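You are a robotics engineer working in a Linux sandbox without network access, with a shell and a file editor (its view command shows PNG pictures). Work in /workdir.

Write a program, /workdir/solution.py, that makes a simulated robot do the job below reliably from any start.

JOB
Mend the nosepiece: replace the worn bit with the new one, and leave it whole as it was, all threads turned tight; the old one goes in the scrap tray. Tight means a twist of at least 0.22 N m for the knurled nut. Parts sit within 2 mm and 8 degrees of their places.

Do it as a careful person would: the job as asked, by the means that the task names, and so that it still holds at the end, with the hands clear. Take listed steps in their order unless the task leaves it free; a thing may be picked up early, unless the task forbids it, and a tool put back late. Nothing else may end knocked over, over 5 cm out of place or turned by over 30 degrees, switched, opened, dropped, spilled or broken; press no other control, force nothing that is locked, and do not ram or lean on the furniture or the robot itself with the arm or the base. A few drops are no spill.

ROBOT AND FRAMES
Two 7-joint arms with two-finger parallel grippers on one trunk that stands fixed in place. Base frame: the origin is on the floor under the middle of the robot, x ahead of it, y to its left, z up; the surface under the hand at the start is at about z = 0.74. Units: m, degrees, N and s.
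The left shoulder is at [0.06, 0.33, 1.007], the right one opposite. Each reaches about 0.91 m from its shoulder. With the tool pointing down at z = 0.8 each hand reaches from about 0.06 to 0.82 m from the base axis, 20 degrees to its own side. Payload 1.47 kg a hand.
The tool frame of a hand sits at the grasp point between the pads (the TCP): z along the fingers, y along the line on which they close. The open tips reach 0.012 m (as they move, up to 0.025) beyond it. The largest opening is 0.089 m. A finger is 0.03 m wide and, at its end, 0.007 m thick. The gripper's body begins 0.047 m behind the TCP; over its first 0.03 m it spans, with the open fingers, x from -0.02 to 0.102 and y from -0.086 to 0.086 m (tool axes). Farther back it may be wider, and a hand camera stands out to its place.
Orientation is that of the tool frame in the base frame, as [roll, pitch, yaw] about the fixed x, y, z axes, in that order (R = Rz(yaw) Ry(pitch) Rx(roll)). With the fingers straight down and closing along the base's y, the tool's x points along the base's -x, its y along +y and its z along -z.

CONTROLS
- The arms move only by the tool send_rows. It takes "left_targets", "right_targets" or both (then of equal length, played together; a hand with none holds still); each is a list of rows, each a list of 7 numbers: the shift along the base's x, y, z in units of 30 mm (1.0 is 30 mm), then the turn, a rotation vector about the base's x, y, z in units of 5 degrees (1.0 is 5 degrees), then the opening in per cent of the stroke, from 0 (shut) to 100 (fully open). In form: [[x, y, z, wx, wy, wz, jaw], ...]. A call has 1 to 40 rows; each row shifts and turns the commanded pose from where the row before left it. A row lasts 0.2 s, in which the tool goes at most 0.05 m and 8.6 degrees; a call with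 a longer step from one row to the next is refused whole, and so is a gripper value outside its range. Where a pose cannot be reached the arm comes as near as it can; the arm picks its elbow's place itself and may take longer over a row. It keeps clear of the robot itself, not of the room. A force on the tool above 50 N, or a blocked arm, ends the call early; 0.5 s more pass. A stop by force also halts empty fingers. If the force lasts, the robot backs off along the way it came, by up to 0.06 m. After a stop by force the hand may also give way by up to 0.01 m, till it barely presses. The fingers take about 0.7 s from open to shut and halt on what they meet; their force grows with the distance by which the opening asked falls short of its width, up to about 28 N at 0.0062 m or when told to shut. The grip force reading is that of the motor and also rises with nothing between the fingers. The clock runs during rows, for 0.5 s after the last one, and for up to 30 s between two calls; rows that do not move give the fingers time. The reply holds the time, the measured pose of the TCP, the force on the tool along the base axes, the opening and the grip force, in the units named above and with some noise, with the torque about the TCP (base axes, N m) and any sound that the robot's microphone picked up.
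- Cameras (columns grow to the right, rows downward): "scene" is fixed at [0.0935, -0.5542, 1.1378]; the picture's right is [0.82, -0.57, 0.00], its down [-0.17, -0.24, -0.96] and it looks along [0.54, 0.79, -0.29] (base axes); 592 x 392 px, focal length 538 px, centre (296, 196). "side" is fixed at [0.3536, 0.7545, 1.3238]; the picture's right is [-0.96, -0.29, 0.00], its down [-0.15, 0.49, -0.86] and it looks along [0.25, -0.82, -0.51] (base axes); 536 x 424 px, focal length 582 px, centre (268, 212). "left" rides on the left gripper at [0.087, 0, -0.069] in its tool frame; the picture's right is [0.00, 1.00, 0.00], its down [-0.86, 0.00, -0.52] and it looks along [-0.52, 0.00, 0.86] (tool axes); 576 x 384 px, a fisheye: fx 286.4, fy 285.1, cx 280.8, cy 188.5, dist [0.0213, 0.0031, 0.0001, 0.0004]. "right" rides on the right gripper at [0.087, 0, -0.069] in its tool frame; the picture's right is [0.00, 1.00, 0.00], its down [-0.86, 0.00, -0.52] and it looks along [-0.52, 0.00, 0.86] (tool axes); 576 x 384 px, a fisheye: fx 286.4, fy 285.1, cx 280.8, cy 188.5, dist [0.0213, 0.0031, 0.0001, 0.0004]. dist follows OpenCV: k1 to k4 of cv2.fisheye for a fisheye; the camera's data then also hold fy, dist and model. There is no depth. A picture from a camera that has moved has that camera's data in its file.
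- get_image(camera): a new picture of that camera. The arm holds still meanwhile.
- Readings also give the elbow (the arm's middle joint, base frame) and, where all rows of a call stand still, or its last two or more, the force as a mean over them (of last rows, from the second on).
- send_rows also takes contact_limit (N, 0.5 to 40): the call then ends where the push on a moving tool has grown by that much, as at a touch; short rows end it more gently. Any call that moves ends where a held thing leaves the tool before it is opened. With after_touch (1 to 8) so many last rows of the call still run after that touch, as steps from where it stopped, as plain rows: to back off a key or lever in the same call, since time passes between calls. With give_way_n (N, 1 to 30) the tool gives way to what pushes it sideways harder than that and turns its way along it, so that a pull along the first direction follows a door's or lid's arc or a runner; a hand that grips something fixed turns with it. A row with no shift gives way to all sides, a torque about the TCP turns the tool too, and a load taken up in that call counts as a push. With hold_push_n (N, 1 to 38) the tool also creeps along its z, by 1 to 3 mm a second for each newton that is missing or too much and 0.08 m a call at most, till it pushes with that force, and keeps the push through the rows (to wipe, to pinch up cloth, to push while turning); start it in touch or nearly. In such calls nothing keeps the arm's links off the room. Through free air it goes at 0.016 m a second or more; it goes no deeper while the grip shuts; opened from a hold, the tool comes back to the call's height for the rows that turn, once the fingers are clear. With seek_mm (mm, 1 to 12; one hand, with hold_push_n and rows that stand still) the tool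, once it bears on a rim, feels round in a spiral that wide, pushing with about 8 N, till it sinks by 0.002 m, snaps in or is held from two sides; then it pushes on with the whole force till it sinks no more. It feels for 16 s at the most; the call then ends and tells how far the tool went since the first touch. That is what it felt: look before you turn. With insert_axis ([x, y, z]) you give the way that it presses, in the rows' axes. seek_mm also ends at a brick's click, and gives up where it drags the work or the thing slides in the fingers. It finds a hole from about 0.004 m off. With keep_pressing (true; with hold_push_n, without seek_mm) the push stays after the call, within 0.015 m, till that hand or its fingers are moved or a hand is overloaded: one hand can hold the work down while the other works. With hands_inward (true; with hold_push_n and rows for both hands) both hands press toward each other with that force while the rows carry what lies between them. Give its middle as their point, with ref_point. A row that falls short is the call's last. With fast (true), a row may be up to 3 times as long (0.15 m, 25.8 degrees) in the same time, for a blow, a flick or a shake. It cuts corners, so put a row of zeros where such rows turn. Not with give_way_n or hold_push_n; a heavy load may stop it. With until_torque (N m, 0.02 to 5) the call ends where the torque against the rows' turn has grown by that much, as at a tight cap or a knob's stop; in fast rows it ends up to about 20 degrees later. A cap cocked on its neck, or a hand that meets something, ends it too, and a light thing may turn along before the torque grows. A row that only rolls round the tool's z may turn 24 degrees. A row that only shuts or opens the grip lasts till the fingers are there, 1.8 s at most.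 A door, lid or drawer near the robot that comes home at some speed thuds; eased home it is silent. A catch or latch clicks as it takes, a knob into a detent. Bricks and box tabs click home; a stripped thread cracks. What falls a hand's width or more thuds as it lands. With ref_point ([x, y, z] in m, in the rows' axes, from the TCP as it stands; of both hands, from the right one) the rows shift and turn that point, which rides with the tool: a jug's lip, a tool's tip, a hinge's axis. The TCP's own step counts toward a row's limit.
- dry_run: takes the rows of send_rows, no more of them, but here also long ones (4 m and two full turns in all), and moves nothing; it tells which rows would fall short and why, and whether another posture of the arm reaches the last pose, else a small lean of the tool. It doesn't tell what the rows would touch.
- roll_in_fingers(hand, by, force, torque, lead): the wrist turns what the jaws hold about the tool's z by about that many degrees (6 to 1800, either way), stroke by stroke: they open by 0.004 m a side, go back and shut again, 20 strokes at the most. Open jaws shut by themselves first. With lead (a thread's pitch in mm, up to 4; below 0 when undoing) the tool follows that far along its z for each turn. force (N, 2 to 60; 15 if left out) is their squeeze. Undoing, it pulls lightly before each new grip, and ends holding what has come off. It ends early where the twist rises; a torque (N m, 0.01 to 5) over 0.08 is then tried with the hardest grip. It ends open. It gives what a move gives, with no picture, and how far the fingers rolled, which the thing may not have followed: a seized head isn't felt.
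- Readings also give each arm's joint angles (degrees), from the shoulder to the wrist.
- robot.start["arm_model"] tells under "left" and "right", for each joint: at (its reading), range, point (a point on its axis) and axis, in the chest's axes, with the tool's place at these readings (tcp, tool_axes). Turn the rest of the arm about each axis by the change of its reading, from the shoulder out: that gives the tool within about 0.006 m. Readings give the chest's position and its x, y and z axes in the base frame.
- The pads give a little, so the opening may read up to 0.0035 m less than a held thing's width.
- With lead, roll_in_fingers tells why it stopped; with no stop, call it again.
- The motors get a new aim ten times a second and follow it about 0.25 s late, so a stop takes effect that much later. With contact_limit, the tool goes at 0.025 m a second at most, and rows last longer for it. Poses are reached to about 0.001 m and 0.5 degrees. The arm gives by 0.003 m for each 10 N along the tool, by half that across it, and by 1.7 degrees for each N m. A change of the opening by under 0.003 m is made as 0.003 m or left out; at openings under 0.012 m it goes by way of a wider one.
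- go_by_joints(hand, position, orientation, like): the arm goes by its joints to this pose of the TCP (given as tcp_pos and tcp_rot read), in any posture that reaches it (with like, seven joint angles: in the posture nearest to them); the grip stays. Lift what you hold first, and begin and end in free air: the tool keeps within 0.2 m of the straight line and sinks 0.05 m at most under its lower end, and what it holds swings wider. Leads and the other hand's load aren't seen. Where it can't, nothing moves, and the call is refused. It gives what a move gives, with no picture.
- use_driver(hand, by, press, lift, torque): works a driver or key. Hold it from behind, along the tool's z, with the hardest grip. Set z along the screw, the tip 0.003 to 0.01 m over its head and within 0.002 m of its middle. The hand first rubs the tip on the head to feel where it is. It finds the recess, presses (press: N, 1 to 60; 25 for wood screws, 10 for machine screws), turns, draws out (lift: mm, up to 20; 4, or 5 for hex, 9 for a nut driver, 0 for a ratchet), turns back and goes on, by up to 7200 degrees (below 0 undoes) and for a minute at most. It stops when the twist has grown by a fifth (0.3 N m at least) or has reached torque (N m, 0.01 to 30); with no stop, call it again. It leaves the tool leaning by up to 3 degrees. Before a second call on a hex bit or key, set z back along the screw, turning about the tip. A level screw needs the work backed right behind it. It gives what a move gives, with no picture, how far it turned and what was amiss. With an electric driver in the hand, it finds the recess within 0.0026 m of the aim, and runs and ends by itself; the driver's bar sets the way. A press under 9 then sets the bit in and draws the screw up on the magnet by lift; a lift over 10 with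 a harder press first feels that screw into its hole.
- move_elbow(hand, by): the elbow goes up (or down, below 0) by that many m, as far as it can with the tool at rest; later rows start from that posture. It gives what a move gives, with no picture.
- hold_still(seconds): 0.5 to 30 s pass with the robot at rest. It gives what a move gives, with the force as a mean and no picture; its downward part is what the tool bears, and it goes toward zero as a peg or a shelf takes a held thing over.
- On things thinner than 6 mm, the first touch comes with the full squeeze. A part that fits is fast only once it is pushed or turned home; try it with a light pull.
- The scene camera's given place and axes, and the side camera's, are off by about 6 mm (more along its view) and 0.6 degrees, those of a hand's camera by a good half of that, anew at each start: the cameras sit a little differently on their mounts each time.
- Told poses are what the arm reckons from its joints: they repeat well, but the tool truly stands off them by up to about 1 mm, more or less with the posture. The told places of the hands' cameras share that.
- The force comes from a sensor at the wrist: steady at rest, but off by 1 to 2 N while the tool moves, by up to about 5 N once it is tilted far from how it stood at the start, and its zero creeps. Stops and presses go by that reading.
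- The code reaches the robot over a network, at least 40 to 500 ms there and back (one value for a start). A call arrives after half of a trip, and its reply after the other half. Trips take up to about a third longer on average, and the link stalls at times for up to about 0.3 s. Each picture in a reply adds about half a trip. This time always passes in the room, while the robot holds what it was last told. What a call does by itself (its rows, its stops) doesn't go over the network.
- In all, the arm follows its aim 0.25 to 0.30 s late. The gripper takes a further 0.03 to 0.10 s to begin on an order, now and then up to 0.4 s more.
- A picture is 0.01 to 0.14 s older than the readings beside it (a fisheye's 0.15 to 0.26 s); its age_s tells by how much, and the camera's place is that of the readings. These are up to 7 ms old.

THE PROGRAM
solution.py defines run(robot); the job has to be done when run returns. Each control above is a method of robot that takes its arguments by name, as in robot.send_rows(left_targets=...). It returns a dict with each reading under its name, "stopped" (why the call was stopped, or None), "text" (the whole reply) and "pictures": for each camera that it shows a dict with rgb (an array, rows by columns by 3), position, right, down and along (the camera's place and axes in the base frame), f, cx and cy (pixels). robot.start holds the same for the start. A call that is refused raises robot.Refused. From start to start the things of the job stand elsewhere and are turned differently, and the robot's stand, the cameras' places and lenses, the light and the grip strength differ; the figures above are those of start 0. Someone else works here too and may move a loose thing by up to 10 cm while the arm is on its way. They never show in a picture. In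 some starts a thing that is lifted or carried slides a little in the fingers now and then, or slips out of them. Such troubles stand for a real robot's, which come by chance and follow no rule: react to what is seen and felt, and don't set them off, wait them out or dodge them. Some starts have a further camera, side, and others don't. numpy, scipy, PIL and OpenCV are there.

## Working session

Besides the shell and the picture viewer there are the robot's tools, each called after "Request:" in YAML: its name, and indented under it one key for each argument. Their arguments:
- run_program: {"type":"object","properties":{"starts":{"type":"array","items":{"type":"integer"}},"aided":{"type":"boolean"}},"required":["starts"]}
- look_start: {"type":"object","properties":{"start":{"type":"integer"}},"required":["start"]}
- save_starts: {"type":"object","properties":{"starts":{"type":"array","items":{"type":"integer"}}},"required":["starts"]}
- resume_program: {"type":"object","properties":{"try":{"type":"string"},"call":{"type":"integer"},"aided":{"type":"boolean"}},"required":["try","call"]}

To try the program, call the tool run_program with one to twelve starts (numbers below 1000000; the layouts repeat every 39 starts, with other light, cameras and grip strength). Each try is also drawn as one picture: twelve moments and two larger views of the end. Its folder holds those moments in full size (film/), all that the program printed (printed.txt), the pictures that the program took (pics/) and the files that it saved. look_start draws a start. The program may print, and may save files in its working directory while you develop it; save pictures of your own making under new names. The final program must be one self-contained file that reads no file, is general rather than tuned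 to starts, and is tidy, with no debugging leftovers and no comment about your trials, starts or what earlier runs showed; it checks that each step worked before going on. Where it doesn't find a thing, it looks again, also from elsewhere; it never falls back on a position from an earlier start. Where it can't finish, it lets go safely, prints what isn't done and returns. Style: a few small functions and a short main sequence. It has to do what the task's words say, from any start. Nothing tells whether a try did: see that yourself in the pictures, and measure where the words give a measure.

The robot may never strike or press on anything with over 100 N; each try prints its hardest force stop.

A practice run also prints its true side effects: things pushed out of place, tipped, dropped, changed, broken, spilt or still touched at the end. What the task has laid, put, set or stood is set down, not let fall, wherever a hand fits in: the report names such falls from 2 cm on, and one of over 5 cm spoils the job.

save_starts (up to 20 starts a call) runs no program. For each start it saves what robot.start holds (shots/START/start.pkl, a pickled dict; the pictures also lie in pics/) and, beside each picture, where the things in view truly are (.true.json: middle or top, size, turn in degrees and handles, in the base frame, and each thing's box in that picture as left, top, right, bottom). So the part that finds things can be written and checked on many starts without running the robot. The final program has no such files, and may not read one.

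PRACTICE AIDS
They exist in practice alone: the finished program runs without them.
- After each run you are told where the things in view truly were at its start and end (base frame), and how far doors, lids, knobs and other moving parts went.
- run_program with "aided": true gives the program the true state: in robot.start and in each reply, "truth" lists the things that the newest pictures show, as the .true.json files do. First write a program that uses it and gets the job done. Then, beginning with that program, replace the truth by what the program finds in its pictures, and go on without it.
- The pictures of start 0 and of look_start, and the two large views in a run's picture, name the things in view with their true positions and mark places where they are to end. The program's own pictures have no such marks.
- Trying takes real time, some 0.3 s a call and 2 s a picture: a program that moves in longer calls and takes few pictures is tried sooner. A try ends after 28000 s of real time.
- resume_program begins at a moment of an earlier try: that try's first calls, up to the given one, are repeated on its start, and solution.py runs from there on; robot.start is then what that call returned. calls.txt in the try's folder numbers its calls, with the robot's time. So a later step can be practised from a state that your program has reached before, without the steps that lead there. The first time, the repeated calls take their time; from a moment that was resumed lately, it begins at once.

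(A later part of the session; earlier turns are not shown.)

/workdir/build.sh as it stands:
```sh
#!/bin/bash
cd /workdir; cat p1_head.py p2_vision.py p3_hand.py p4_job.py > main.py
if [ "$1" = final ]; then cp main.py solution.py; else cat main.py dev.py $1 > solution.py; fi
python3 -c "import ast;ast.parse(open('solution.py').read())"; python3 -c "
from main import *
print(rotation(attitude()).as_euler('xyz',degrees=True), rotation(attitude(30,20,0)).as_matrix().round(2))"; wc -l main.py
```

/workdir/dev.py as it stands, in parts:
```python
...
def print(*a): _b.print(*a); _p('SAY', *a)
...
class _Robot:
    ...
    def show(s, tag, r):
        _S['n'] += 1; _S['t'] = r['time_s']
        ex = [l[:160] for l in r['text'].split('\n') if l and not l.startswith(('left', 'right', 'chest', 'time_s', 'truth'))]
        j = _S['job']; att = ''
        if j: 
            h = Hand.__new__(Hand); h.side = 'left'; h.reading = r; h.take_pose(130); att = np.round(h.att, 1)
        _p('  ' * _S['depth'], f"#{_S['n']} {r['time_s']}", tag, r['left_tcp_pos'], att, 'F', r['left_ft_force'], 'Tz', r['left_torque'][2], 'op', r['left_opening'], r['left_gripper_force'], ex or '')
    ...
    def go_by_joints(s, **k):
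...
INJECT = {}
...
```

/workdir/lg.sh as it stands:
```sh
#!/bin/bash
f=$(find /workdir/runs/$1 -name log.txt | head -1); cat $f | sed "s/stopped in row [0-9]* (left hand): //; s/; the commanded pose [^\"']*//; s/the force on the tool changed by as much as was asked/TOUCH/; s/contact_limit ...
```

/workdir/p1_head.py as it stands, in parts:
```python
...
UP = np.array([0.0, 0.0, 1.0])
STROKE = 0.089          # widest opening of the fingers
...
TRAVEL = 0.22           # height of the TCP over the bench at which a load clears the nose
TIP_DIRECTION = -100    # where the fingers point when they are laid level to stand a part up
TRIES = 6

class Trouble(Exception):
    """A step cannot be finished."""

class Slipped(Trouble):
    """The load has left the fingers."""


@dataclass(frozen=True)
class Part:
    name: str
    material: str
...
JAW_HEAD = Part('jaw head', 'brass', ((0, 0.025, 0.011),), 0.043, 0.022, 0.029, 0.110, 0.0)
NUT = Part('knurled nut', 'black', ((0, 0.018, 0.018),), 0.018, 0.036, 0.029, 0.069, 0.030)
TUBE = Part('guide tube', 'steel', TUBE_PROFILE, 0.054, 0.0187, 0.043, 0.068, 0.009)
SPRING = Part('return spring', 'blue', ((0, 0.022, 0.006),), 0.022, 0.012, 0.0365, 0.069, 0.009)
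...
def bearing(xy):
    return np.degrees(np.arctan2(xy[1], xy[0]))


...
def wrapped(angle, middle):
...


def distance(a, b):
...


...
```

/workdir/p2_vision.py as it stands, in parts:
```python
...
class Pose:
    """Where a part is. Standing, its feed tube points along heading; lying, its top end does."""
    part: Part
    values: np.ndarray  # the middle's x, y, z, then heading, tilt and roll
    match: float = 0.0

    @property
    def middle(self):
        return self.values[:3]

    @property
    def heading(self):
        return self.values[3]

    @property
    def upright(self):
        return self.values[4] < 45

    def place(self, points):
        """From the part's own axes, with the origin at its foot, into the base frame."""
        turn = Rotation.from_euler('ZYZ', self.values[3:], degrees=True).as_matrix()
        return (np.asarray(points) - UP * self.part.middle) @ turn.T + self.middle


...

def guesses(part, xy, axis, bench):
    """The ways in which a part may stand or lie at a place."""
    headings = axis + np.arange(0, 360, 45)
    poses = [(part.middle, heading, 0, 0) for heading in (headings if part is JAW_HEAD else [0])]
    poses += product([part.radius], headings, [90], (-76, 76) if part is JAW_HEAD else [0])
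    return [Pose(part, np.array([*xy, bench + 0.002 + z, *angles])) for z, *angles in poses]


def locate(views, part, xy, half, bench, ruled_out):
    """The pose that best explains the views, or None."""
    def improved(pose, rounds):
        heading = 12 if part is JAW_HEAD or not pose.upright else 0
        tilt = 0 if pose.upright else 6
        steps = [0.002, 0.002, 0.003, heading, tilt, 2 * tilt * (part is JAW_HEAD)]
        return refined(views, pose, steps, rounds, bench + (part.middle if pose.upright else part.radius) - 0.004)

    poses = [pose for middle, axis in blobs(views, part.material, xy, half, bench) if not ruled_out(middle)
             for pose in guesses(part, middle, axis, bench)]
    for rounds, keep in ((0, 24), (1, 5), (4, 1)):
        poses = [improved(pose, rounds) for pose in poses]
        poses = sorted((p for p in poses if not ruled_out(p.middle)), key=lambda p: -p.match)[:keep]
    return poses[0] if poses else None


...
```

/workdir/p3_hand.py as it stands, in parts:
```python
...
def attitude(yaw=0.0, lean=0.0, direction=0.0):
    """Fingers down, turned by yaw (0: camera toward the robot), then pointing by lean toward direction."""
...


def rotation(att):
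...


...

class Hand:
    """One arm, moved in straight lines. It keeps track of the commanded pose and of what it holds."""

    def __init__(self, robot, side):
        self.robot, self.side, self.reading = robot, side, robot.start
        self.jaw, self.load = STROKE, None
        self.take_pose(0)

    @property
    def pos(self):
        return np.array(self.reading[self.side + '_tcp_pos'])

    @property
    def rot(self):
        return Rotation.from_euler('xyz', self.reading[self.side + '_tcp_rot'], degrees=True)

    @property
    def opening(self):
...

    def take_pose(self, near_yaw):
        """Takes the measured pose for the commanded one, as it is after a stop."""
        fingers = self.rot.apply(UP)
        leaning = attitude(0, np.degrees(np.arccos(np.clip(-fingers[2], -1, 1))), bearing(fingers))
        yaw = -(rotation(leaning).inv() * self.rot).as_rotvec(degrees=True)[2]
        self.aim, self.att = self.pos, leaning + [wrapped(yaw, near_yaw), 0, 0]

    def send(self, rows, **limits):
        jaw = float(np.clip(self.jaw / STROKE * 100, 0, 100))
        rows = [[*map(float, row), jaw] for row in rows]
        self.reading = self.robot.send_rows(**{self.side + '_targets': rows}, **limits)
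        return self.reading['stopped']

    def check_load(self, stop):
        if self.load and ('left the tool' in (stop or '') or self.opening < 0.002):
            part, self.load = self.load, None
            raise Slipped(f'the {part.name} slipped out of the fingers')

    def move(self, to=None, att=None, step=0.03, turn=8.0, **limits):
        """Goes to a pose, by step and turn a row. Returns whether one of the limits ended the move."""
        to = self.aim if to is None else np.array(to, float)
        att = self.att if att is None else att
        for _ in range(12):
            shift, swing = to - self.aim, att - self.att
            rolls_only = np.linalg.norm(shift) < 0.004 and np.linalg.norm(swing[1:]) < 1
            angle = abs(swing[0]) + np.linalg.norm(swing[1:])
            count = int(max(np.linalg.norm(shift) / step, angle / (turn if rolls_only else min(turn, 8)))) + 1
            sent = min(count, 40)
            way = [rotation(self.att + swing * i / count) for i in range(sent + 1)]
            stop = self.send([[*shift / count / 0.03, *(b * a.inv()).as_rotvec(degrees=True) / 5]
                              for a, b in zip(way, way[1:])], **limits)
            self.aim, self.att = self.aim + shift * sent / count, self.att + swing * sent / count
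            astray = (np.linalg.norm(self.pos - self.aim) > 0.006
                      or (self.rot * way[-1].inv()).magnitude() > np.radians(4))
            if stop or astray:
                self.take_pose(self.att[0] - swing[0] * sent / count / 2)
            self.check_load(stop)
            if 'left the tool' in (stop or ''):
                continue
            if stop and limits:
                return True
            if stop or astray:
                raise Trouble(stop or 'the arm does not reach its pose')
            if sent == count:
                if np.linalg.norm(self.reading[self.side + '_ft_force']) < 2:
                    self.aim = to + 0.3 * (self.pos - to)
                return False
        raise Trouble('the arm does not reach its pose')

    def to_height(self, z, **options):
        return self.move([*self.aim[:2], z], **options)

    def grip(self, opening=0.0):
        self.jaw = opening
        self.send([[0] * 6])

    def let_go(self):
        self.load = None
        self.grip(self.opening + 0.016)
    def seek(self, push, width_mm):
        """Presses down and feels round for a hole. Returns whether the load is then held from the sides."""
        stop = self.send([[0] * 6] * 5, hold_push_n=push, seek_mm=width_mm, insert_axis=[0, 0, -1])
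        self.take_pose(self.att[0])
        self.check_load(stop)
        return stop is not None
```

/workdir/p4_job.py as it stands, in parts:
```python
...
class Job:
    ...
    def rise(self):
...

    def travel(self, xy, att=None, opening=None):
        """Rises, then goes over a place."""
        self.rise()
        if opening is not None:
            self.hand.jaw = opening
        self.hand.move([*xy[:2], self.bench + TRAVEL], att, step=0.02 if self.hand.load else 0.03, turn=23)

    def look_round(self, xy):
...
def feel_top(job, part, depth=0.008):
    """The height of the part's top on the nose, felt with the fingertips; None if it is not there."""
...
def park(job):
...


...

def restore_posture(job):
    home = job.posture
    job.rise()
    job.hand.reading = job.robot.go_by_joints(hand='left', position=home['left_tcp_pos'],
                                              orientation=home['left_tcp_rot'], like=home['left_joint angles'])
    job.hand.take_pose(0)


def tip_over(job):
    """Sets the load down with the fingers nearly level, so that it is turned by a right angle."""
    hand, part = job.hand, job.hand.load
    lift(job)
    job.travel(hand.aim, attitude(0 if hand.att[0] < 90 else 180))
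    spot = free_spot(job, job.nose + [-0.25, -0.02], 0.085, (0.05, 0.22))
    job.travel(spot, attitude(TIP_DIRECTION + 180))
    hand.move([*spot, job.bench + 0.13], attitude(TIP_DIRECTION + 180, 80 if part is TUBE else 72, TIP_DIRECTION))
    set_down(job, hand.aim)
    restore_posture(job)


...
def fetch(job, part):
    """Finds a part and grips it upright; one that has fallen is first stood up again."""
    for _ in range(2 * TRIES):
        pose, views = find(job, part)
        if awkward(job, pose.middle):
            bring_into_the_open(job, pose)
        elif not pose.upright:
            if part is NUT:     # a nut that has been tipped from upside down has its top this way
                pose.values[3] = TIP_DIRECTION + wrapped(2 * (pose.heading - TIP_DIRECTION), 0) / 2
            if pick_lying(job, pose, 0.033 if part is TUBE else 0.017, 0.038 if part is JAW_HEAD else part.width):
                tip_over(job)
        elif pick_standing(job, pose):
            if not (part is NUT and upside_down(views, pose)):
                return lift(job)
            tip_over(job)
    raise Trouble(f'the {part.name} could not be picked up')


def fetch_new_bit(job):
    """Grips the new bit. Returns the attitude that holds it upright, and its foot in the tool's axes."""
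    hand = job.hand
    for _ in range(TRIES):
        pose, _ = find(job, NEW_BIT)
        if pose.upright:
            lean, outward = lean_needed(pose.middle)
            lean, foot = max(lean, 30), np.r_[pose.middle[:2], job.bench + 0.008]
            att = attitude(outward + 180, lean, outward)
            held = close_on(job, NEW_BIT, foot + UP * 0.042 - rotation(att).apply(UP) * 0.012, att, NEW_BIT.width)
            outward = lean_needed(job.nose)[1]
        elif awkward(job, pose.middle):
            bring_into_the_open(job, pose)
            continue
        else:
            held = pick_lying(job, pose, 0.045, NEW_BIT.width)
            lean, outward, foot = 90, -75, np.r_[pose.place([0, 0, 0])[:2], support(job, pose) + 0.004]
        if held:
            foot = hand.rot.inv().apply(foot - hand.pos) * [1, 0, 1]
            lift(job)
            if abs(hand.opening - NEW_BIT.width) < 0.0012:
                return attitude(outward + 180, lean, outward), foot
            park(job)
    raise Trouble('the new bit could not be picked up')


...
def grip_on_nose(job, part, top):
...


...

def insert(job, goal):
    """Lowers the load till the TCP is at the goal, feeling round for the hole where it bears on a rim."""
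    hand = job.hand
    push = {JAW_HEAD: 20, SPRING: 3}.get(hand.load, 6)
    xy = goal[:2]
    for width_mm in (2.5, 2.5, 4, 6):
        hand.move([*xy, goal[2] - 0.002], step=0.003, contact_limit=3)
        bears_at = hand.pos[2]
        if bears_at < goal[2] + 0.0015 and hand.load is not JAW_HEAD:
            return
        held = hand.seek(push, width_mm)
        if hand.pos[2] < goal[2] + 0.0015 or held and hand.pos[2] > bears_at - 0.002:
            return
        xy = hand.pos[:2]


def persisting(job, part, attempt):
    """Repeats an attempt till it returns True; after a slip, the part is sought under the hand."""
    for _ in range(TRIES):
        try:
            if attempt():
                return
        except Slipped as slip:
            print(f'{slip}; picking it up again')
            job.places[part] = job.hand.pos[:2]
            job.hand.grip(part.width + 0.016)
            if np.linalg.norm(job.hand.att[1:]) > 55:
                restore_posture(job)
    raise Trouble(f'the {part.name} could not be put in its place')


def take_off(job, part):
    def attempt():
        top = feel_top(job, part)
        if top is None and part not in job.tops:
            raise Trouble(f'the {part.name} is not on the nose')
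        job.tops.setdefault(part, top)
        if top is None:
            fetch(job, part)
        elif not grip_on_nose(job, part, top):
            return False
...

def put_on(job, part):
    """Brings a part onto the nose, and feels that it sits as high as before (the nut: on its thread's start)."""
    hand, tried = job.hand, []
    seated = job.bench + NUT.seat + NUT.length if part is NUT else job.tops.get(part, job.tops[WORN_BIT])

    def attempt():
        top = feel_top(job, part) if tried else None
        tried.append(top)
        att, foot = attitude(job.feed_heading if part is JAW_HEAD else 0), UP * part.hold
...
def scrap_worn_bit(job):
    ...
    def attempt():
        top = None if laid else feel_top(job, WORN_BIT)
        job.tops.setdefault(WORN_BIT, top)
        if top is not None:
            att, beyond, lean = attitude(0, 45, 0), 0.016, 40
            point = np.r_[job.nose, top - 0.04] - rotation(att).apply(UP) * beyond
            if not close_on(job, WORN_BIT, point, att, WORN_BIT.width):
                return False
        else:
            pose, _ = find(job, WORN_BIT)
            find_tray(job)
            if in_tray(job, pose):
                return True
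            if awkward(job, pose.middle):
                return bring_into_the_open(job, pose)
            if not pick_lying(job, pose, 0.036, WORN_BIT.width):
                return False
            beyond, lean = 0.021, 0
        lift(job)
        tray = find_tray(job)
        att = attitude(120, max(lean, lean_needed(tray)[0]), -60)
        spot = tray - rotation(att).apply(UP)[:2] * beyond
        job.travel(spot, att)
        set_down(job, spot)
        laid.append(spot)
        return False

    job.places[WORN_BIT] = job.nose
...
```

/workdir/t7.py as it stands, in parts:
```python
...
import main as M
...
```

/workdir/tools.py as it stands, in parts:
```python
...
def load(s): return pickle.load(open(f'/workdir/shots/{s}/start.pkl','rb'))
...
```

View /workdir/v/wb.png

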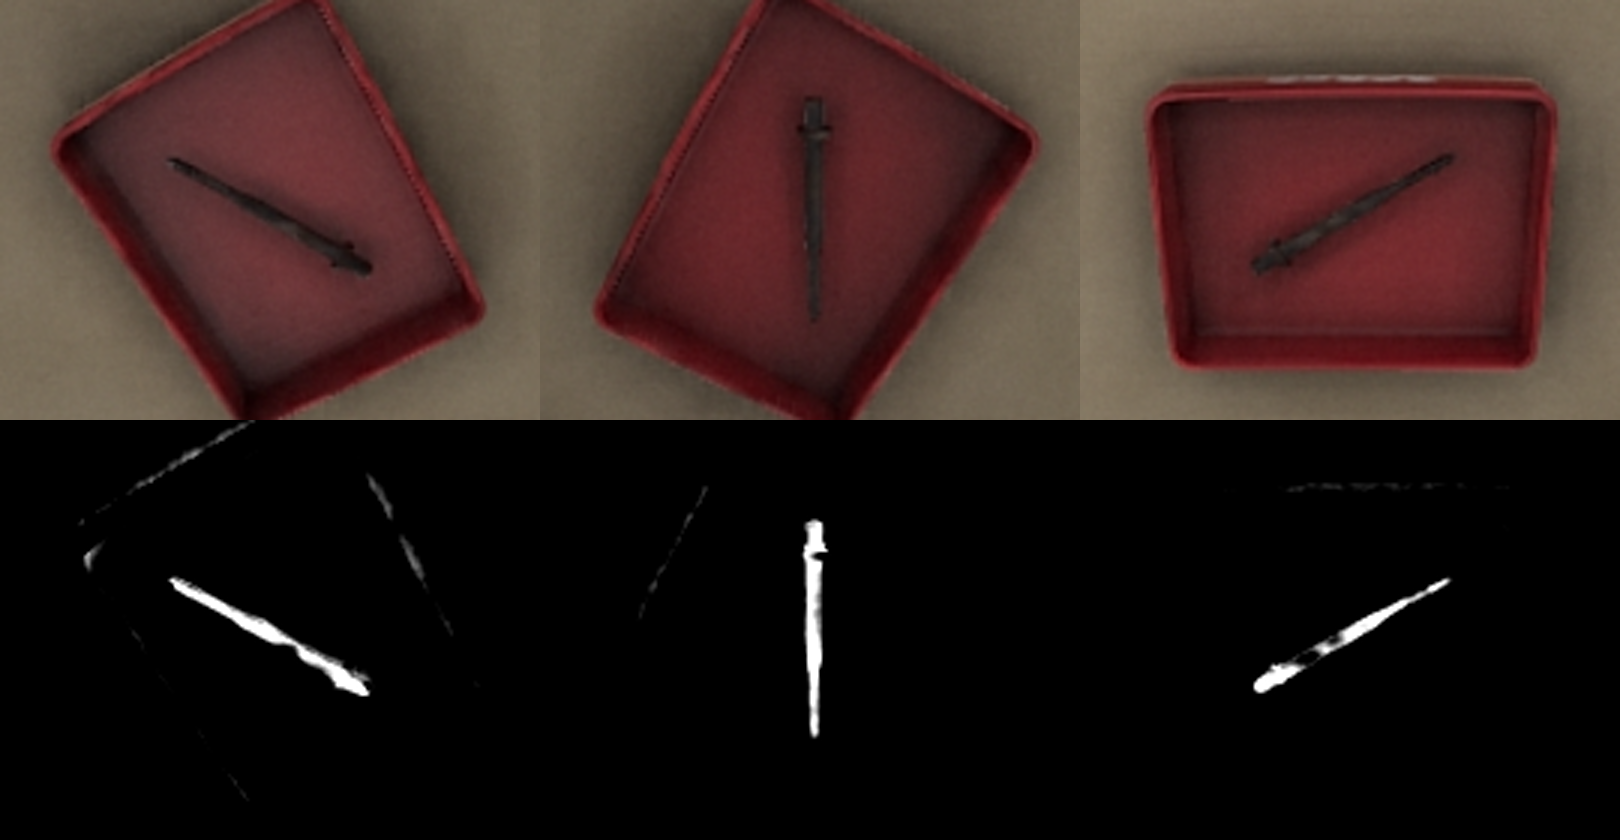

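```bash
cd /workdir && python3 - <<'EOF'
def sub(path, old, new):
    s=open(path).read(); assert s.count(old)==1, (path, old[:60], s.count(old)); open(path,'w').write(s.replace(old,new))
def between(path, a, b, new):
    s=open(path).read(); i=s.index(a); j=s.index(b,i) if b else len(s); open(path,'w').write(s[:i]+new+s[j:])

sub('p1_head.py','''class Slipped(Trouble):
    """The load has left the fingers."""
''','''class Slipped(Trouble):
    """The load has left the fingers, or they now hold it elsewhere."""


class OutOfReach(Trouble):
    """The arm does not get to a pose in its present posture."""
''')
sub('p1_head.py','TRIES = 6','TRIES = 10')

sub('p2_vision.py','''    for rounds, keep in ((0, 24), (1, 5), (4, 1)):
        poses = [improved(pose, rounds) for pose in poses]
''','''    for rounds, keep in ((0, 24), (1, 5), (3, 1), (4, 1)):
        if len(poses) == 1 and not poses[0].upright:
            poses += [p for p in guesses(part, poses[0].middle[:2], poses[0].heading, bench, 180) if not p.upright]
        poses = [improved(pose, rounds) for pose in poses]
''')
sub('p2_vision.py','def guesses(part, xy, axis, bench):','def guesses(part, xy, axis, bench, spacing=45):')
sub('p2_vision.py','np.arange(0, 360, 45)','np.arange(0, 360, spacing)')

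between('p3_hand.py','class Hand:','    @property','''class Hand:
    """One arm, moved in straight lines. It keeps track of the commanded pose and of what it holds."""

    def __init__(self, robot, side):
        self.robot, self.side, self.reading = robot, side, robot.start
        self.jaw, self.load, self.span = STROKE, None, 0.0
        self.aim, self.att = self.pos, attitude()
        self.take_pose()

''')
between('p3_hand.py','    def take_pose','    def send','''    def take_pose(self, share=1.0):
        """Takes the measured pose for the commanded one, or a share of their difference."""
        fingers = self.rot.apply(UP)
        att = attitude(0, np.degrees(np.arccos(np.clip(-fingers[2], -1, 1))), bearing(fingers))
        att[0] = wrapped(-(rotation(att).inv() * self.rot).as_rotvec(degrees=True)[2], self.att[0])
        self.aim, self.att = self.aim + share * (self.pos - self.aim), self.att + share * (att - self.att)

''')
between('p3_hand.py','    def check_load','    def to_height','''    def check_load(self, stop):
        if self.load and ('left the tool' in (stop or '') or abs(self.opening - self.span) > 0.003):
            raise Slipped(f'the {self.load.name} slipped')

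    def move(self, to=None, att=None, step=0.03, turn=8.0, **limits):
        """Goes to a pose, by step and turn a row. Returns whether one of the limits ended the move."""
        to = self.aim if to is None else np.array(to, float)
        att = self.att if att is None else att
        misses = 0
        while misses < 3:
            shift, swing = to - self.aim, att - self.att
            rolls_only = np.linalg.norm(shift) < 0.004 and np.linalg.norm(swing[1:]) < 1
            angle = abs(swing[0]) + np.linalg.norm(swing[1:])
            count = int(max(np.linalg.norm(shift) / step, angle / (turn if rolls_only else min(turn, 8)))) + 1
            sent = min(count, 40, int(170 * count / max(angle, 1)))
            way = [rotation(self.att + swing * i / count) for i in range(sent + 1)]
            stop = self.send([[*shift / count / 0.03, *(b * a.inv()).as_rotvec(degrees=True) / 5]
                              for a, b in zip(way, way[1:])], **limits)
            self.aim, self.att = self.aim + shift * sent / count, self.att + swing * sent / count
            force = np.linalg.norm(self.reading[self.side + '_ft_force'])
            astray = (np.linalg.norm(self.pos - self.aim) > 0.0025 + 0.0004 * force
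                      or (self.rot * way[-1].inv()).magnitude() > np.radians(3))
            self.take_pose(1 if stop or astray else 0.3 * (force < 2))
            self.check_load(stop)
            if stop and 'left the tool' not in stop:
                if not limits:
                    raise Trouble(stop)
                return True
            misses += bool(stop or astray)
            if sent == count and not (stop or astray):
                return False
        raise OutOfReach('the arm does not reach its pose')

''')
sub('p3_hand.py','''        self.send([[0] * 6])

    def let_go''','''        self.send([[0] * 6])
        self.span = self.opening

    def let_go''')
sub('p3_hand.py','self.take_pose(self.att[0])\n        self.check_load','self.take_pose()\n        self.check_load')

sub('p4_job.py','''        self.hand.move([*xy[:2], self.bench + TRAVEL], att, step=0.02 if self.hand.load else 0.03, turn=23)
''','''        pose = dict(to=[*xy[:2], self.bench + TRAVEL], att=self.hand.att if att is None else att)
        try:
            self.hand.move(**pose, step=0.02 if self.hand.load else 0.03, turn=23)
        except OutOfReach:
            self.restore_posture()
            self.hand.move(**pose, step=0.02)

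    def restore_posture(self):
        """Brings the arm back to the posture in which it began; a far lean can leave it in another."""
        home = self.posture
        self.rise()
        self.hand.reading = self.robot.go_by_joints(hand='left', position=home['left_tcp_pos'],
                                                    orientation=home['left_tcp_rot'], like=home['left_joint angles'])
        self.hand.att = attitude()
        self.hand.take_pose()
''')
between('p4_job.py','def restore_posture(job)','def tip_over','')
s=open('p4_job.py').read().replace('restore_posture(job)','job.restore_posture()'); open('p4_job.py','w').write(s)

between('p4_job.py','def insert(','def put_on(','''def insert(job, goal):
    """Lowers the load till the TCP is at the goal, feeling round for the hole. Returns whether it went in."""
    hand = job.hand
    push = {JAW_HEAD: 20, SPRING: 3}.get(hand.load, 6)
    xy = goal[:2]
    for width_mm in (2.5, 2.5, 4, 6):
        hand.move([*xy, goal[2] - 0.002], step=0.003, contact_limit=3)
        bears_at = hand.pos[2]
        if bears_at < goal[2] + 0.0015 and hand.load is not JAW_HEAD:
            return True
        held = hand.seek(push, width_mm)
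        if hand.pos[2] < goal[2] + 0.0015 or held and hand.pos[2] > bears_at - 0.002:
            return True
        xy = hand.pos[:2]
    return False


def persisting(job, part, attempt):
    """Repeats an attempt, each time with an empty hand, till it returns True."""
    hand = job.hand
    for _ in range(TRIES):
        try:
            if hand.load:
                park(job)
            if attempt():
                return
        except (Slipped, OutOfReach) as setback:
            print(f'Trying again: {setback}.')
            if hand.load:
                job.places[part] = hand.pos[:2]
                hand.grip()
                if hand.opening < 0.002 or distance(hand.pos, job.nose) < 0.02 and hand.pos[2] < job.bench + 0.165:
                    hand.let_go()
            job.restore_posture()
    raise Trouble(f'the {part.name} could not be put in its place')


def take_off(job, part):
    def attempt():
        top = feel_top(job, part)
        if top is None and part not in job.tops:
            raise Trouble(f'the {part.name} is not on the nose')
        job.tops.setdefault(part, top)
        if top is None:
            return True
        if not grip_on_nose(job, part, top):
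            return False
        {NUT: unscrew, TUBE: draw_tube}.get(part, lift)(job)
        job.travel(job.hand.aim, attitude())
        park(job)
        return True

    persisting(job, part, attempt)


''')
sub('p4_job.py','''        insert(job, goal)
        hand.let_go()
''','''        if insert(job, goal):
            hand.let_go()
''')
sub('p4_job.py','''        laid.append(spot)
''','''        laid.append(spot)
        job.restore_posture()
''')
sub('p4_job.py','range(2 * TRIES)','range(TRIES)')
sub('dev.py','''h = Hand.__new__(Hand); h.side = 'left'; h.reading = r; h.take_pose(130); att''','''h = Hand.__new__(Hand); h.side = 'left'; h.reading = r; h.aim = h.pos; h.att = attitude(130); h.take_pose(); att''')
sub('dev.py',"('left', 'right', 'chest', 'time_s', 'truth'))]","('left_', 'left joints allow', 'right', 'chest', 'time_s', 'truth'))]")
EOF
./build.sh; python3 t7.py
```

```text
[1.80000000e+02 1.27222187e-14 1.80000000e+02] [[-0.81 -0.47  0.34]
 [-0.5   0.87  0.  ]
 [-0.3  -0.17 -0.94]]
996 main.py
0.6069917 [ 5.39923214e-01 -1.43594643e-01  7.48025000e-01  4.80080939e+02
  9.30000000e+01  0.00000000e+00] [0.541, -0.145, 0.748]
```

```bash
cd /workdir && cat > ed.py <<'EOF'
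def sub(path, old, new):
    s=open(path).read(); assert s.count(old)==1, (path, old[:60], s.count(old)); open(path,'w').write(s.replace(old,new))
def between(path, a, b, new):
    s=open(path).read(); i=s.index(a); j=s.index(b,i) if b else len(s); open(path,'w').write(s[:i]+new+s[j:])
EOF
python3 - <<'EOF'
from ed import *
sub('p3_hand.py','sent = min(count, 40, int(170 * count / max(angle, 1)))','sent = min(count, 40)')
sub('p3_hand.py','''self.take_pose(1 if stop or astray else 0.3 * (force < 2))''','''self.take_pose(self.att[0] - swing[0] * sent / count / 2, 1 if stop or astray else 0.3 * (force < 2))''')
sub('p3_hand.py','def take_pose(self, share=1.0)','def take_pose(self, near_yaw, share=1.0)')
sub('p3_hand.py','[2], self.att[0])','[2], near_yaw)')
sub('p3_hand.py','''attitude()
        self.take_pose()''','''attitude()
        self.take_pose(0)''')
sub('p3_hand.py','self.take_pose()\n        self.check_load','self.take_pose(self.att[0])\n        self.check_load')
sub('p4_job.py','''        self.hand.att = attitude()
        self.hand.take_pose()
''','''        self.hand.take_pose(0)
''')
sub('dev.py','h.take_pose();','h.take_pose(130);')
between('p4_job.py','def persisting(','def take_off(','''def clear_hand(job):
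    """After a setback: what has slipped onto the nose stays there; what is still held is parked."""
    hand = job.hand
    if hand.load:
        job.places[hand.load] = hand.pos[:2]
        hand.grip()
        if hand.opening < 0.002 or distance(hand.pos, job.nose) < 0.02 and hand.pos[2] < job.bench + 0.165:
            hand.let_go()
    job.restore_posture()
    if hand.load:
        park(job)


def persisting(job, part, attempt):
    """Repeats an attempt till it returns True."""
    upset = False
    for _ in range(TRIES):
        try:
            if upset:
                clear_hand(job)
            upset = False
            if attempt():
                return
        except (Slipped, OutOfReach) as setback:
            print(f'Trying again: {setback}.')
            upset = True
    raise Trouble(f'the {part.name} could not be put in its place')


''')
sub('p4_job.py','''            hand.let_go()
        if np.linalg.norm(att[1:]) > 55:
            job.restore_posture()
''','''            hand.let_go()
        if np.linalg.norm(att[1:]) > 55:
            job.restore_posture()
        if hand.load:
            park(job)
''')
EOF
./build.sh
cat > sm.sh <<'EOF'
#!/bin/bash
for d in runs/$1*; do echo "== $d"; grep -E "${2:-^ *(!|SAY|LOCATE|TIGHT|SURVEY|INJECT)}" $d/log.txt | tr -s ' ' | cut -c1-${3:-190}; done
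EOF
chmod +x sm.sh
```

```text
[1.80000000e+02 1.27222187e-14 1.80000000e+02] [[-0.81 -0.47  0.34]
 [-0.5   0.87  0.  ]
 [-0.3  -0.17 -0.94]]
1006 main.py
```

Request:
run_program:
  starts: [0,1,2,4]
  aided: true

```text
start 0: the program ran to its end; ended at 419 s after 237 calls; force stops 0; side effects: none; picture: runs/028_start0/film.png
truly, at the start (base frame, m): new bit middle [0.672, -0.038, 0.789], turned -97.0 degrees; guide tube middle [0.633, 0.105, 0.835], turned -90.0 degrees; knurled nut middle [0.633, 0.105, 0.814], turned -90.0 degrees; jaw head middle [0.641, 0.105, 0.872], turned -90.0 degrees; scrap tray top [0.543, -0.095, 0.744], turned -90.0 degrees; scrap tray middle [0.543, -0.095, 0.754], turned -90.0 degrees
truly, at the end (base frame, m): new bit middle [0.672, -0.038, 0.789], turned -97.0 degrees; return spring middle [0.503, 0.104, 0.751], turned -67.0 degrees; guide tube middle [0.504, 0.244, 0.767], turned -84.0 degrees; knurled nut middle [0.503, 0.174, 0.749], turned -96.0 degrees; jaw head middle [0.511, 0.314, 0.761], turned -90.0 degrees; worn bit middle [0.543, -0.096, 0.748], turned 30.0 degrees; scrap tray top [0.543, -0.095, 0.744], turned -90.0 degrees; kitting board middle [0.633, 0.295, 0.748], turned -90.0 degrees; leaflet middle [0.841, 0.182, 0.873], turned -85.0 degrees; scrap tray middle [0.543, -0.095, 0.754], turned -90.0 degrees; kitting board middle [0.669, -0.063, 0.749], turned -97.0 degrees
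Trying again: the arm does not reach its pose.
Trying again: the arm does not reach its pose.
Trying again: the arm does not reach its pose.
Trying again: the arm does not reach its pose.
Trying again: the arm does not reach its pose.
Trying again: the arm does not reach its pose.
Trying again: the arm does not reach its pose.
Trying again: the arm does not reach its pose.
Trying again: the arm does not reach its pose.
Stopped: the worn bit could not be put in its place. Not done: lay the worn bit in the scrap tray; put on the new bit; put on the return spring; put on the guide tube; put on the knurled nut; tighten the nut; put on the jaw head.

start 1: the program ran to its end; ended at 760 s after 367 calls; force stops 0; side effects: none; picture: runs/028_start1/film.png
truly, at the start (base frame, m): new bit middle [0.671, -0.155, 0.789], turned -91.0 degrees; guide tube middle [0.633, 0.005, 0.835], turned -90.0 degrees; knurled nut middle [0.633, 0.005, 0.814], turned -90.0 degrees; jaw head middle [0.641, 0.005, 0.872], turned -90.0 degrees; scrap tray top [0.543, -0.195, 0.744], turned -90.0 degrees; scrap tray middle [0.543, -0.195, 0.754], turned -90.0 degrees; kitting board middle [0.633, 0.195, 0.748], turned -90.0 degrees; kitting board middle [0.67, -0.18, 0.749], turned -91.0 degrees
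truly, at the end (base frame, m): new bit middle [0.633, 0.005, 0.837], turned -82.0 degrees; guide tube middle [0.633, 0.005, 0.835], turned -89.0 degrees; knurled nut middle [0.633, 0.005, 0.814], turned -102.0 degrees; jaw head middle [0.641, 0.005, 0.871], turned -88.0 degrees; worn bit middle [0.542, -0.191, 0.748], turned 30.0 degrees; scrap tray top [0.543, -0.195, 0.744], turned -90.0 degrees; kitting board middle [0.633, 0.195, 0.748], turned -90.0 degrees
The nosepiece is mended and the worn bit lies in the scrap tray.

start 2: the program ran to its end; ended at 593 s after 302 calls; force stops 0; side effects: none; picture: runs/028_start2/film.png
truly, at the start (base frame, m): new bit middle [0.667, 0.014, 0.789], turned -97.0 degrees; guide tube middle [0.633, 0.155, 0.835], turned -90.0 degrees; knurled nut middle [0.633, 0.155, 0.814], turned -90.0 degrees; jaw head middle [0.641, 0.155, 0.872], turned -90.0 degrees; scrap tray top [0.543, -0.045, 0.744], turned -90.0 degrees; scrap tray middle [0.543, -0.045, 0.754], turned -90.0 degrees; kitting board middle [0.633, 0.345, 0.748], turned -90.0 degrees
truly, at the end (base frame, m): new bit middle [0.667, 0.014, 0.789], turned -97.0 degrees; return spring middle [0.504, 0.155, 0.751], turned -105.0 degrees; guide tube middle [0.503, 0.294, 0.767], turned -90.0 degrees; knurled nut middle [0.433, 0.276, 0.749], turned -14.0 degrees; jaw head middle [0.51, 0.364, 0.761], turned -90.0 degrees; worn bit middle [0.537, -0.047, 0.748], turned 119.0 degrees; scrap tray top [0.543, -0.045, 0.744], turned -90.0 degrees; kitting board middle [0.633, 0.345, 0.748], turned -90.0 degrees; scrap tray middle [0.543, -0.045, 0.754], turned -90.0 degrees; kitting board middle [0.664, -0.011, 0.749], turned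 -97.0 degrees; leaflet middle [0.823, 0.107, 0.873], turned -89.0 degrees
Trying again: the knurled nut slipped.
Trying again: the arm does not reach its pose.
Trying again: the arm does not reach its pose.
Trying again: the arm does not reach its pose.
Trying again: the arm does not reach its pose.
Trying again: the arm does not reach its pose.
Trying again: the arm does not reach its pose.
Trying again: the arm does not reach its pose.
Trying again: the arm does not reach its pose.
Trying again: the arm does not reach its pose.
Trying again: the arm does not reach its pose.
Stopped: the new bit could not be put in its place. Not done: put on the new bit; put on the return spring; put on the guide tube; put on the knurled nut; tighten the nut; put on the jaw head.

start 4: the program ran to its end; ended at 468 s after 271 calls; force stops 0; side effects: none; picture: runs/028_start4/film.png
truly, at the start (base frame, m): new bit middle [0.666, -0.096, 0.789], turned -66.0 degrees; guide tube middle [0.633, 0.055, 0.835], turned -90.0 degrees; knurled nut middle [0.633, 0.055, 0.814], turned -90.0 degrees; jaw head middle [0.641, 0.055, 0.872], turned -90.0 degrees; scrap tray top [0.543, -0.145, 0.744], turned -90.0 degrees; scrap tray middle [0.543, -0.145, 0.754], turned -90.0 degrees; kitting board middle [0.676, -0.119, 0.749], turned -66.0 degrees; kitting board middle [0.633, 0.245, 0.748], turned -90.0 degrees
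truly, at the end (base frame, m): new bit middle [0.666, -0.096, 0.789], turned -66.0 degrees; return spring middle [0.503, 0.055, 0.751], turned -90.0 degrees; guide tube middle [0.504, 0.195, 0.767], turned -99.0 degrees; knurled nut middle [0.504, 0.124, 0.749], turned -104.0 degrees; jaw head middle [0.511, 0.266, 0.761], turned -84.0 degrees; worn bit middle [0.543, -0.152, 0.748], turned -152.0 degrees; scrap tray top [0.543, -0.145, 0.744], turned -90.0 degrees; kitting board middle [0.633, 0.245, 0.748], turned -90.0 degrees
Trying again: the arm does not reach its pose.
Trying again: the arm does not reach its pose.
Trying again: the arm does not reach its pose.
Trying again: the arm does not reach its pose.
Trying again: the arm does not reach its pose.
Trying again: the arm does not reach its pose.
Trying again: the arm does not reach its pose.
Trying again: the arm does not reach its pose.
Trying again: the arm does not reach its pose.
Stopped: the worn bit could not be put in its place. Not done: lay the worn bit in the scrap tray; put on the new bit; put on the return spring; put on the guide tube; put on the knurled nut; tighten the nut; put on the jaw head.
```

```bash
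cd /workdir && for s in 0 2; do ./lg.sh 028_start$s | cut -c1-260 | grep -n -m2 -B12 -A6 "SAY Trying again: the arm" | head -45; echo ======; done
```

```text
201-   #165 314.2 joints [0.5197, 0.1009, 1.0208] [0.3 0.2 0.1] F [-0.1, -0.2, 0.0] Tz -0.01 op 0.022 0.0 
202-[139.6, -24.4, -99.8, 98.8, -24.8, 77.9, -135.4]
203-   > find worn bit
204-     #166 316.4 7r [0.5361, -0.0616, 0.9669] [ 0. -0.2 -0.1] F [0.1, -0.2, -0.5] Tz -0.02 op 0.0889 0.1 ['left hand out of reach, approached as far as the arm can: row 7 (row 7: joint 1 at its end (1 is at the shoulder); short by 0.027 m and 0.0 degrees)']
205-     #167 317.3 1r [0.5376, -0.0613, 0.9676] [ 0. -0.1 -0.1] F [-0.3, -0.4, -0.1] Tz -0.01 op 0.0889 0.0 ['left hand out of reach, approached as far as the arm can: row 1 (row 1: joint 1 at its end (1 is at the shoulder); short by 0.026 m and 0.0 degrees)']
206-     #168 318.2 1r [0.5375, -0.0614, 0.9676] [ 0. -0.1 -0.1] F [-0.1, 0.0, -0.2] Tz -0.01 op 0.0889 0.1 ['left hand out of reach, approached as far as the arm can: row 1 (row 1: joint 1 at its end (1 is at the shoulder); short by 0.026 m and 0.0 degrees)']
207-     #169 320.0 joints [0.5204, 0.1011, 1.0207] [0.3 0.1 0.2] F [-0.3, -0.2, -0.5] Tz 0.0 op 0.0889 0.1 
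208-[140.0, -24.4, -100.2, 98.5, -24.8, 78.1, -135.4]
209-     #170 322.6 10r [0.536, -0.0622, 0.9677] [-0.2 -0. -0.2] F [-0.5, -0.6, -0.1] Tz 0.0 op 0.0889 0.1 ['left hand out of reach, approached as far as the arm can: row 9 (row 9: joint 1 at its end (1 is at the shoulder); short by 0.007 m and 0.0 degrees)']
210-     #171 323.5 2r [0.5359, -0.0617, 0.9675] [ 0. -0. -0.3] F [-0.3, -0.3, -0.1] Tz -0.01 op 0.0889 0.0 ['left hand out of reach, approached as far as the arm can: row 1 (row 1: joint 1 at its end (1 is at the shoulder); short by 0.012 m and 0.0 degrees)']
211-     #172 324.4 2r [0.5357, -0.0627, 0.9673] [ 0. -0. -0.3] F [-0.1, -0.3, -0.3] Tz -0.01 op 0.0889 0.0 ['left hand out of reach, approached as far as the arm can: row 1 (row 1: joint 1 at its end (1 is at the shoulder); short by 0.013 m and 0.0 degrees)']
212-     ! find OutOfReach('the arm does not reach its pose')
213:SAY Trying again: the arm does not reach its pose.
214-   #173 325.9 joints [0.5199, 0.1009, 1.0209] [0.2 0. 0. ] F [0.0, -0.3, -0.2] Tz 0.0 op 0.0889 0.2 
215-[139.9, -24.1, -100.4, 98.6, -24.2, 77.9, -135.9]
216-   > find worn bit
217-     #174 328.1 7r [0.5359, -0.0611, 0.967] [ 0. 0.1 -0. ] F [0.2, 0.4, -0.1] Tz -0.01 op 0.0889 0.0 ['left hand out of reach, approached as far as the arm can: row 7 (row 7: joint 1 at its end (1 is at the shoulder); short by 0.027 m and 0.0 degrees)']
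218-     #175 329.0 1r [0.537, -0.0613, 0.9671] [-0.1 0.1 -0. ] F [-0.2, -0.1, -0.3] Tz 0.0 op 0.0889 0.0 ['left hand out of reach, approached as far as the arm can: row 1 (row 1: joint 1 at its end (1 is at the shoulder); short by 0.026 m and 0.0 degrees)']
219-     #176 329.9 1r [0.537, -0.0613, 0.9671] [0.5 0.1 0. ] F [-0.5, -0.1, -0.1] Tz -0.01 op 0.0889 0.0 ['left hand out of reach, approached as far as the arm can: row 1 (row 1: joint 1 at its end (1 is at the shoulder); short by 0.026 m and 0.0 degrees)']
220-     #177 331.5 joints [0.521, 0.1014, 1.0208] [0.3 0.3 0.1] F [-0.3, -0.3, -0.1] Tz -0.01 op 0.0889 0.1 
221-[139.7, -24.3, -100.0, 98.7, -24.7, 77.8, -135.6]
222-     #178 334.0 10r [0.5357, -0.0614, 0.9666] [-0.1 -0.1 -0.2] F [-0.1, 0.1, -0.7] Tz -0.01 op 0.0889 0.0 ['left hand out of reach, approached as far as the arm can: row 9 (row 9: joint 1 at its end (1 is at the shoulder); short by 0.007 m and 0.0 degrees)']
223-     #179 334.8 2r [0.5358, -0.0622, 0.9666] [ 0.1 -0.1 -0.3] F [-0.3, -0.1, -0.1] Tz -0.01 op 0.0889 0.0 ['left hand out of reach, approached as far as the arm can: row 1 (row 1: joint 1 at its end (1 is at the shoulder); short by 0.013 m and 0.0 degrees)']
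224-     #180 335.7 2r [0.5359, -0.0622, 0.9667] [ 0.1 -0.1 -0.2] F [-0.4, -0.6, 0.1] Tz -0.02 op 0.0889 0.0 ['left hand out of reach, approached as far as the arm can: row 1 (row 1: joint 1 at its end (1 is at the shoulder); short by 0.012 m and 0.0 degrees)']
225-     ! find OutOfReach('the arm does not reach its pose')
226:SAY Trying again: the arm does not reach its pose.
227-   #181 337.3 joints [0.5199, 0.1008, 1.0201] [0.1 0.1 0. ] F [-0.1, -0.2, -0.1] Tz -0.01 op 0.0889 0.0 
228-[139.6, -24.4, -100.0, 98.9, -24.6, 77.8, -135.8]
229-   > find worn bit
230-     #182 339.4 7r [0.5362, -0.0609, 0.9678] [ 0.1 -0.3 0.1] F [-0.1, -0.4, -0.3] Tz -0.01 op 0.0889 0.0 ['left hand out of reach, approached as far as the arm can: row 7 (row 7: joint 1 at its end (1 is at the shoulder); short by 0.027 m and 0.0 degrees)']
231-     #183 340.3 1r [0.5368, -0.0616, 0.9677] [-0. 0.1 -0.2] F [-0.4, -0.4, -0.1] Tz -0.01 op 0.0889 0.1 ['left hand out of reach, approached as far as the arm can: row 1 (row 1: joint 1 at its end (1 is at the shoulder); short by 0.027 m and 0.0 degrees)']
232-     #184 341.2 1r [0.5369, -0.0614, 0.9677] [ 0.1 0.1 -0.2] F [-0.3, -0.3, -0.2] Tz -0.01 op 0.0889 0.1 ['left hand out of reach, approached as far as the arm can: row 1 (row 1: joint 1 at its end (1 is at the shoulder); short by 0.026 m and 0.0 degrees)']
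======
227-   > fetch_new_bit
228-     > find new bit
229-       #184 371.2 6r [0.661, 0.0451, 0.9616] [ 2.6 0.1 -0.1] F [-0.2, -0.5, 0.1] Tz 0.0 op 0.0887 0.1 ['left hand out of reach, approached as far as the arm can: row 6 (row 6: joint 1 at its end (1 is at the shoulder); short by 0.015 m and 3.0 degrees)']
230-       #185 372.2 1r [0.6635, 0.0479, 0.9615] [2.1 0.1 0. ] F [-0.2, -0.4, 0.2] Tz 0.0 op 0.0887 0.0 ['left hand out of reach, approached as far as the arm can: row 1 (row 1: joint 1 at its end (1 is at the shoulder); short by 0.012 m and 2.0 degrees)']
231-       #186 373.3 1r [0.666, 0.0501, 0.9611] [1.6 0.1 0. ] F [0.2, -0.3, 0.3] Tz -0.01 op 0.0887 0.1 ['left hand out of reach, approached as far as the arm can: row 1 (row 1: joint 1 at its end (1 is at the shoulder); short by 0.009 m and 2.0 degrees)']
232-       #187 375.4 joints [0.5196, 0.0998, 1.0196] [-0.2 -0.1 0. ] F [0.1, -0.2, 0.4] Tz -0.01 op 0.0887 0.1 
233-[139.1, -27.4, -97.4, 98.4, -27.6, 79.2, -133.8]
234-       #188 378.2 9r [0.6695, 0.0561, 0.9637] [-0. 0.1 -0.1] F [-0.1, -0.4, 0.1] Tz -0.02 op 0.0887 0.0 ['left hand out of reach, approached as far as the arm can: row 9 (row 9: joint 1 at its end (1 is at the shoulder); short by 0.005 m and 0.0 degrees)']
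235-       #189 379.2 1r [0.67, 0.0567, 0.9637] [ 0. 0.2 -0. ] F [-0.1, -0.4, 0.1] Tz -0.01 op 0.0887 0.0 ['left hand out of reach, approached as far as the arm can: row 1 (row 1: joint 1 at its end (1 is at the shoulder); short by 0.004 m and 0.0 degrees)']
236-       #190 380.2 1r [0.6713, 0.0571, 0.9621] [-0. 0.2 -0.1] F [0.2, -0.3, 0.0] Tz 0.0 op 0.0887 0.0 ['left hand out of reach, approached as far as the arm can: row 1 (row 1: joint 1 at its end (1 is at the shoulder); short by 0.004 m and 0.0 degrees)']
237-       ! find OutOfReach('the arm does not reach its pose')
238-     ! fetch_new_bit OutOfReach('the arm does not reach its pose')
239:SAY Trying again: the arm does not reach its pose.
240-   #191 382.2 joints [0.52, 0.1001, 1.0197] [-0.2 0.2 0.1] F [-0.1, 0.1, 0.1] Tz 0.0 op 0.0887 0.0 
241-[138.9, -27.4, -97.3, 98.6, -27.9, 79.0, -133.7]
242-   > feel_top new bit
243-     #192 384.0 5r [0.6333, 0.1532, 0.9614] [-0.1 -0.2 0.2] F [-0.2, -0.9, 0.2] Tz -0.01 op 0.0 22.6 
244-     #193 385.1 1r [0.6339, 0.1543, 0.9613] [-0. -0.1 0.3] F [0.1, -0.3, 0.1] Tz 0.0 op 0.0 23.0 
245-     #194 390.3 22r cl=2.5 [0.6338, 0.1545, 0.8955] [-0. -0.1 0.3] F [0.0, -0.5, 0.1] Tz 0.0 op 0.0 22.4 
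--
248-     > find new bit
249-       #195 391.9 4r [0.6338, 0.1536, 0.9608] [-0. -0.1 0.2] F [0.0, -0.3, 0.0] Tz -0.01 op 0.0 22.9 
250-       #196 393.7 4r [0.6725, 0.0595, 0.9623] [-0. 0.1 -0.3] F [0.1, 0.0, -0.1] Tz 0.0 op 0.0887 0.1 ['left hand out of reach, approached as far as the arm can: row 4 (row 4: joint 1 at its end (1 is at the shoulder); short by 0.005 m and 0.0 degrees)']
251-       #197 394.7 1r [0.6718, 0.0585, 0.9612] [-0.2 0.1 -0.1] F [0.0, -0.4, 0.2] Tz -0.01 op 0.0887 0.1 ['left hand out of reach, approached as far as the arm can: row 1 (row 1: joint 1 at its end (1 is at the shoulder); short by 0.004 m and 0.0 degrees)']
252-       #198 395.7 1r [0.6718, 0.0586, 0.9612] [-0.1 0.1 -0.1] F [0.0, -0.4, 0.1] Tz 0.0 op 0.0887 0.0 ['left hand out of reach, approached as far as the arm can: row 1 (row 1: joint 1 at its end (1 is at the shoulder); short by 0.004 m and 0.0 degrees)']
253-       #199 397.7 joints [0.5198, 0.0998, 1.0203] [-0.2 0.3 0.2] F [-0.2, -0.4, 0.2] Tz 0.0 op 0.0887 0.1 
254-[139.0, -27.2, -97.3, 98.6, -27.9, 79.0, -133.7]
255-       #200 400.4 9r [0.6701, 0.0564, 0.9625] [ 0.1 -0.1 -0.3] F [0.0, -0.7, 0.2] Tz 0.01 op 0.0887 0.2 ['left hand out of reach, approached as far as the arm can: row 9 (row 9: joint 1 at its end (1 is at the shoulder); short by 0.005 m and 0.0 degrees)']
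256-       #201 401.5 1r [0.6704, 0.0563, 0.9625] [ 0. -0.2 -0. ] F [-0.1, -0.3, 0.0] Tz 0.0 op 0.0887 0.0 ['left hand out of reach, approached as far as the arm can: row 1 (row 1: joint 1 at its end (1 is at the shoulder); short by 0.004 m and 0.0 degrees)']
257-       #202 402.6 1r [0.6709, 0.056, 0.9613] [-0. 0.3 -0.2] F [0.0, -0.3, 0.2] Tz 0.0 op 0.0887 0.0 
258-       ! find OutOfReach('the arm does not reach its pose')
259-     ! fetch_new_bit OutOfReach('the arm does not reach its pose')
260:SAY Trying again: the arm does not reach its pose.
261-   #203 404.5 joints [0.5206, 0.1, 1.0198] [-0.4 0.1 0.2] F [-0.2, -0.2, 0.3] Tz 0.0 op 0.0887 0.1 
262-[139.4, -27.3, -97.8, 98.3, -27.8, 79.2, -134.0]
263-   > feel_top new bit
264-     #204 406.4 5r [0.6331, 0.1531, 0.961] [ 0. -0.3 -0.1] F [-0.3, -0.3, 0.2] Tz 0.0 op 0.0 22.6 
265-     #205 407.4 1r [0.6327, 0.1548, 0.9619] [ 0.1 -0.1 -0.1] F [-0.2, -0.3, 0.0] Tz -0.01 op 0.0 23.0 
266-     #206 412.6 22r cl=2.5 [0.6329, 0.1542, 0.898] [ 0.1 -0.2 -0.1] F [-0.1, -0.3, 0.1] Tz 0.0 op 0.0 22.8 
======
```

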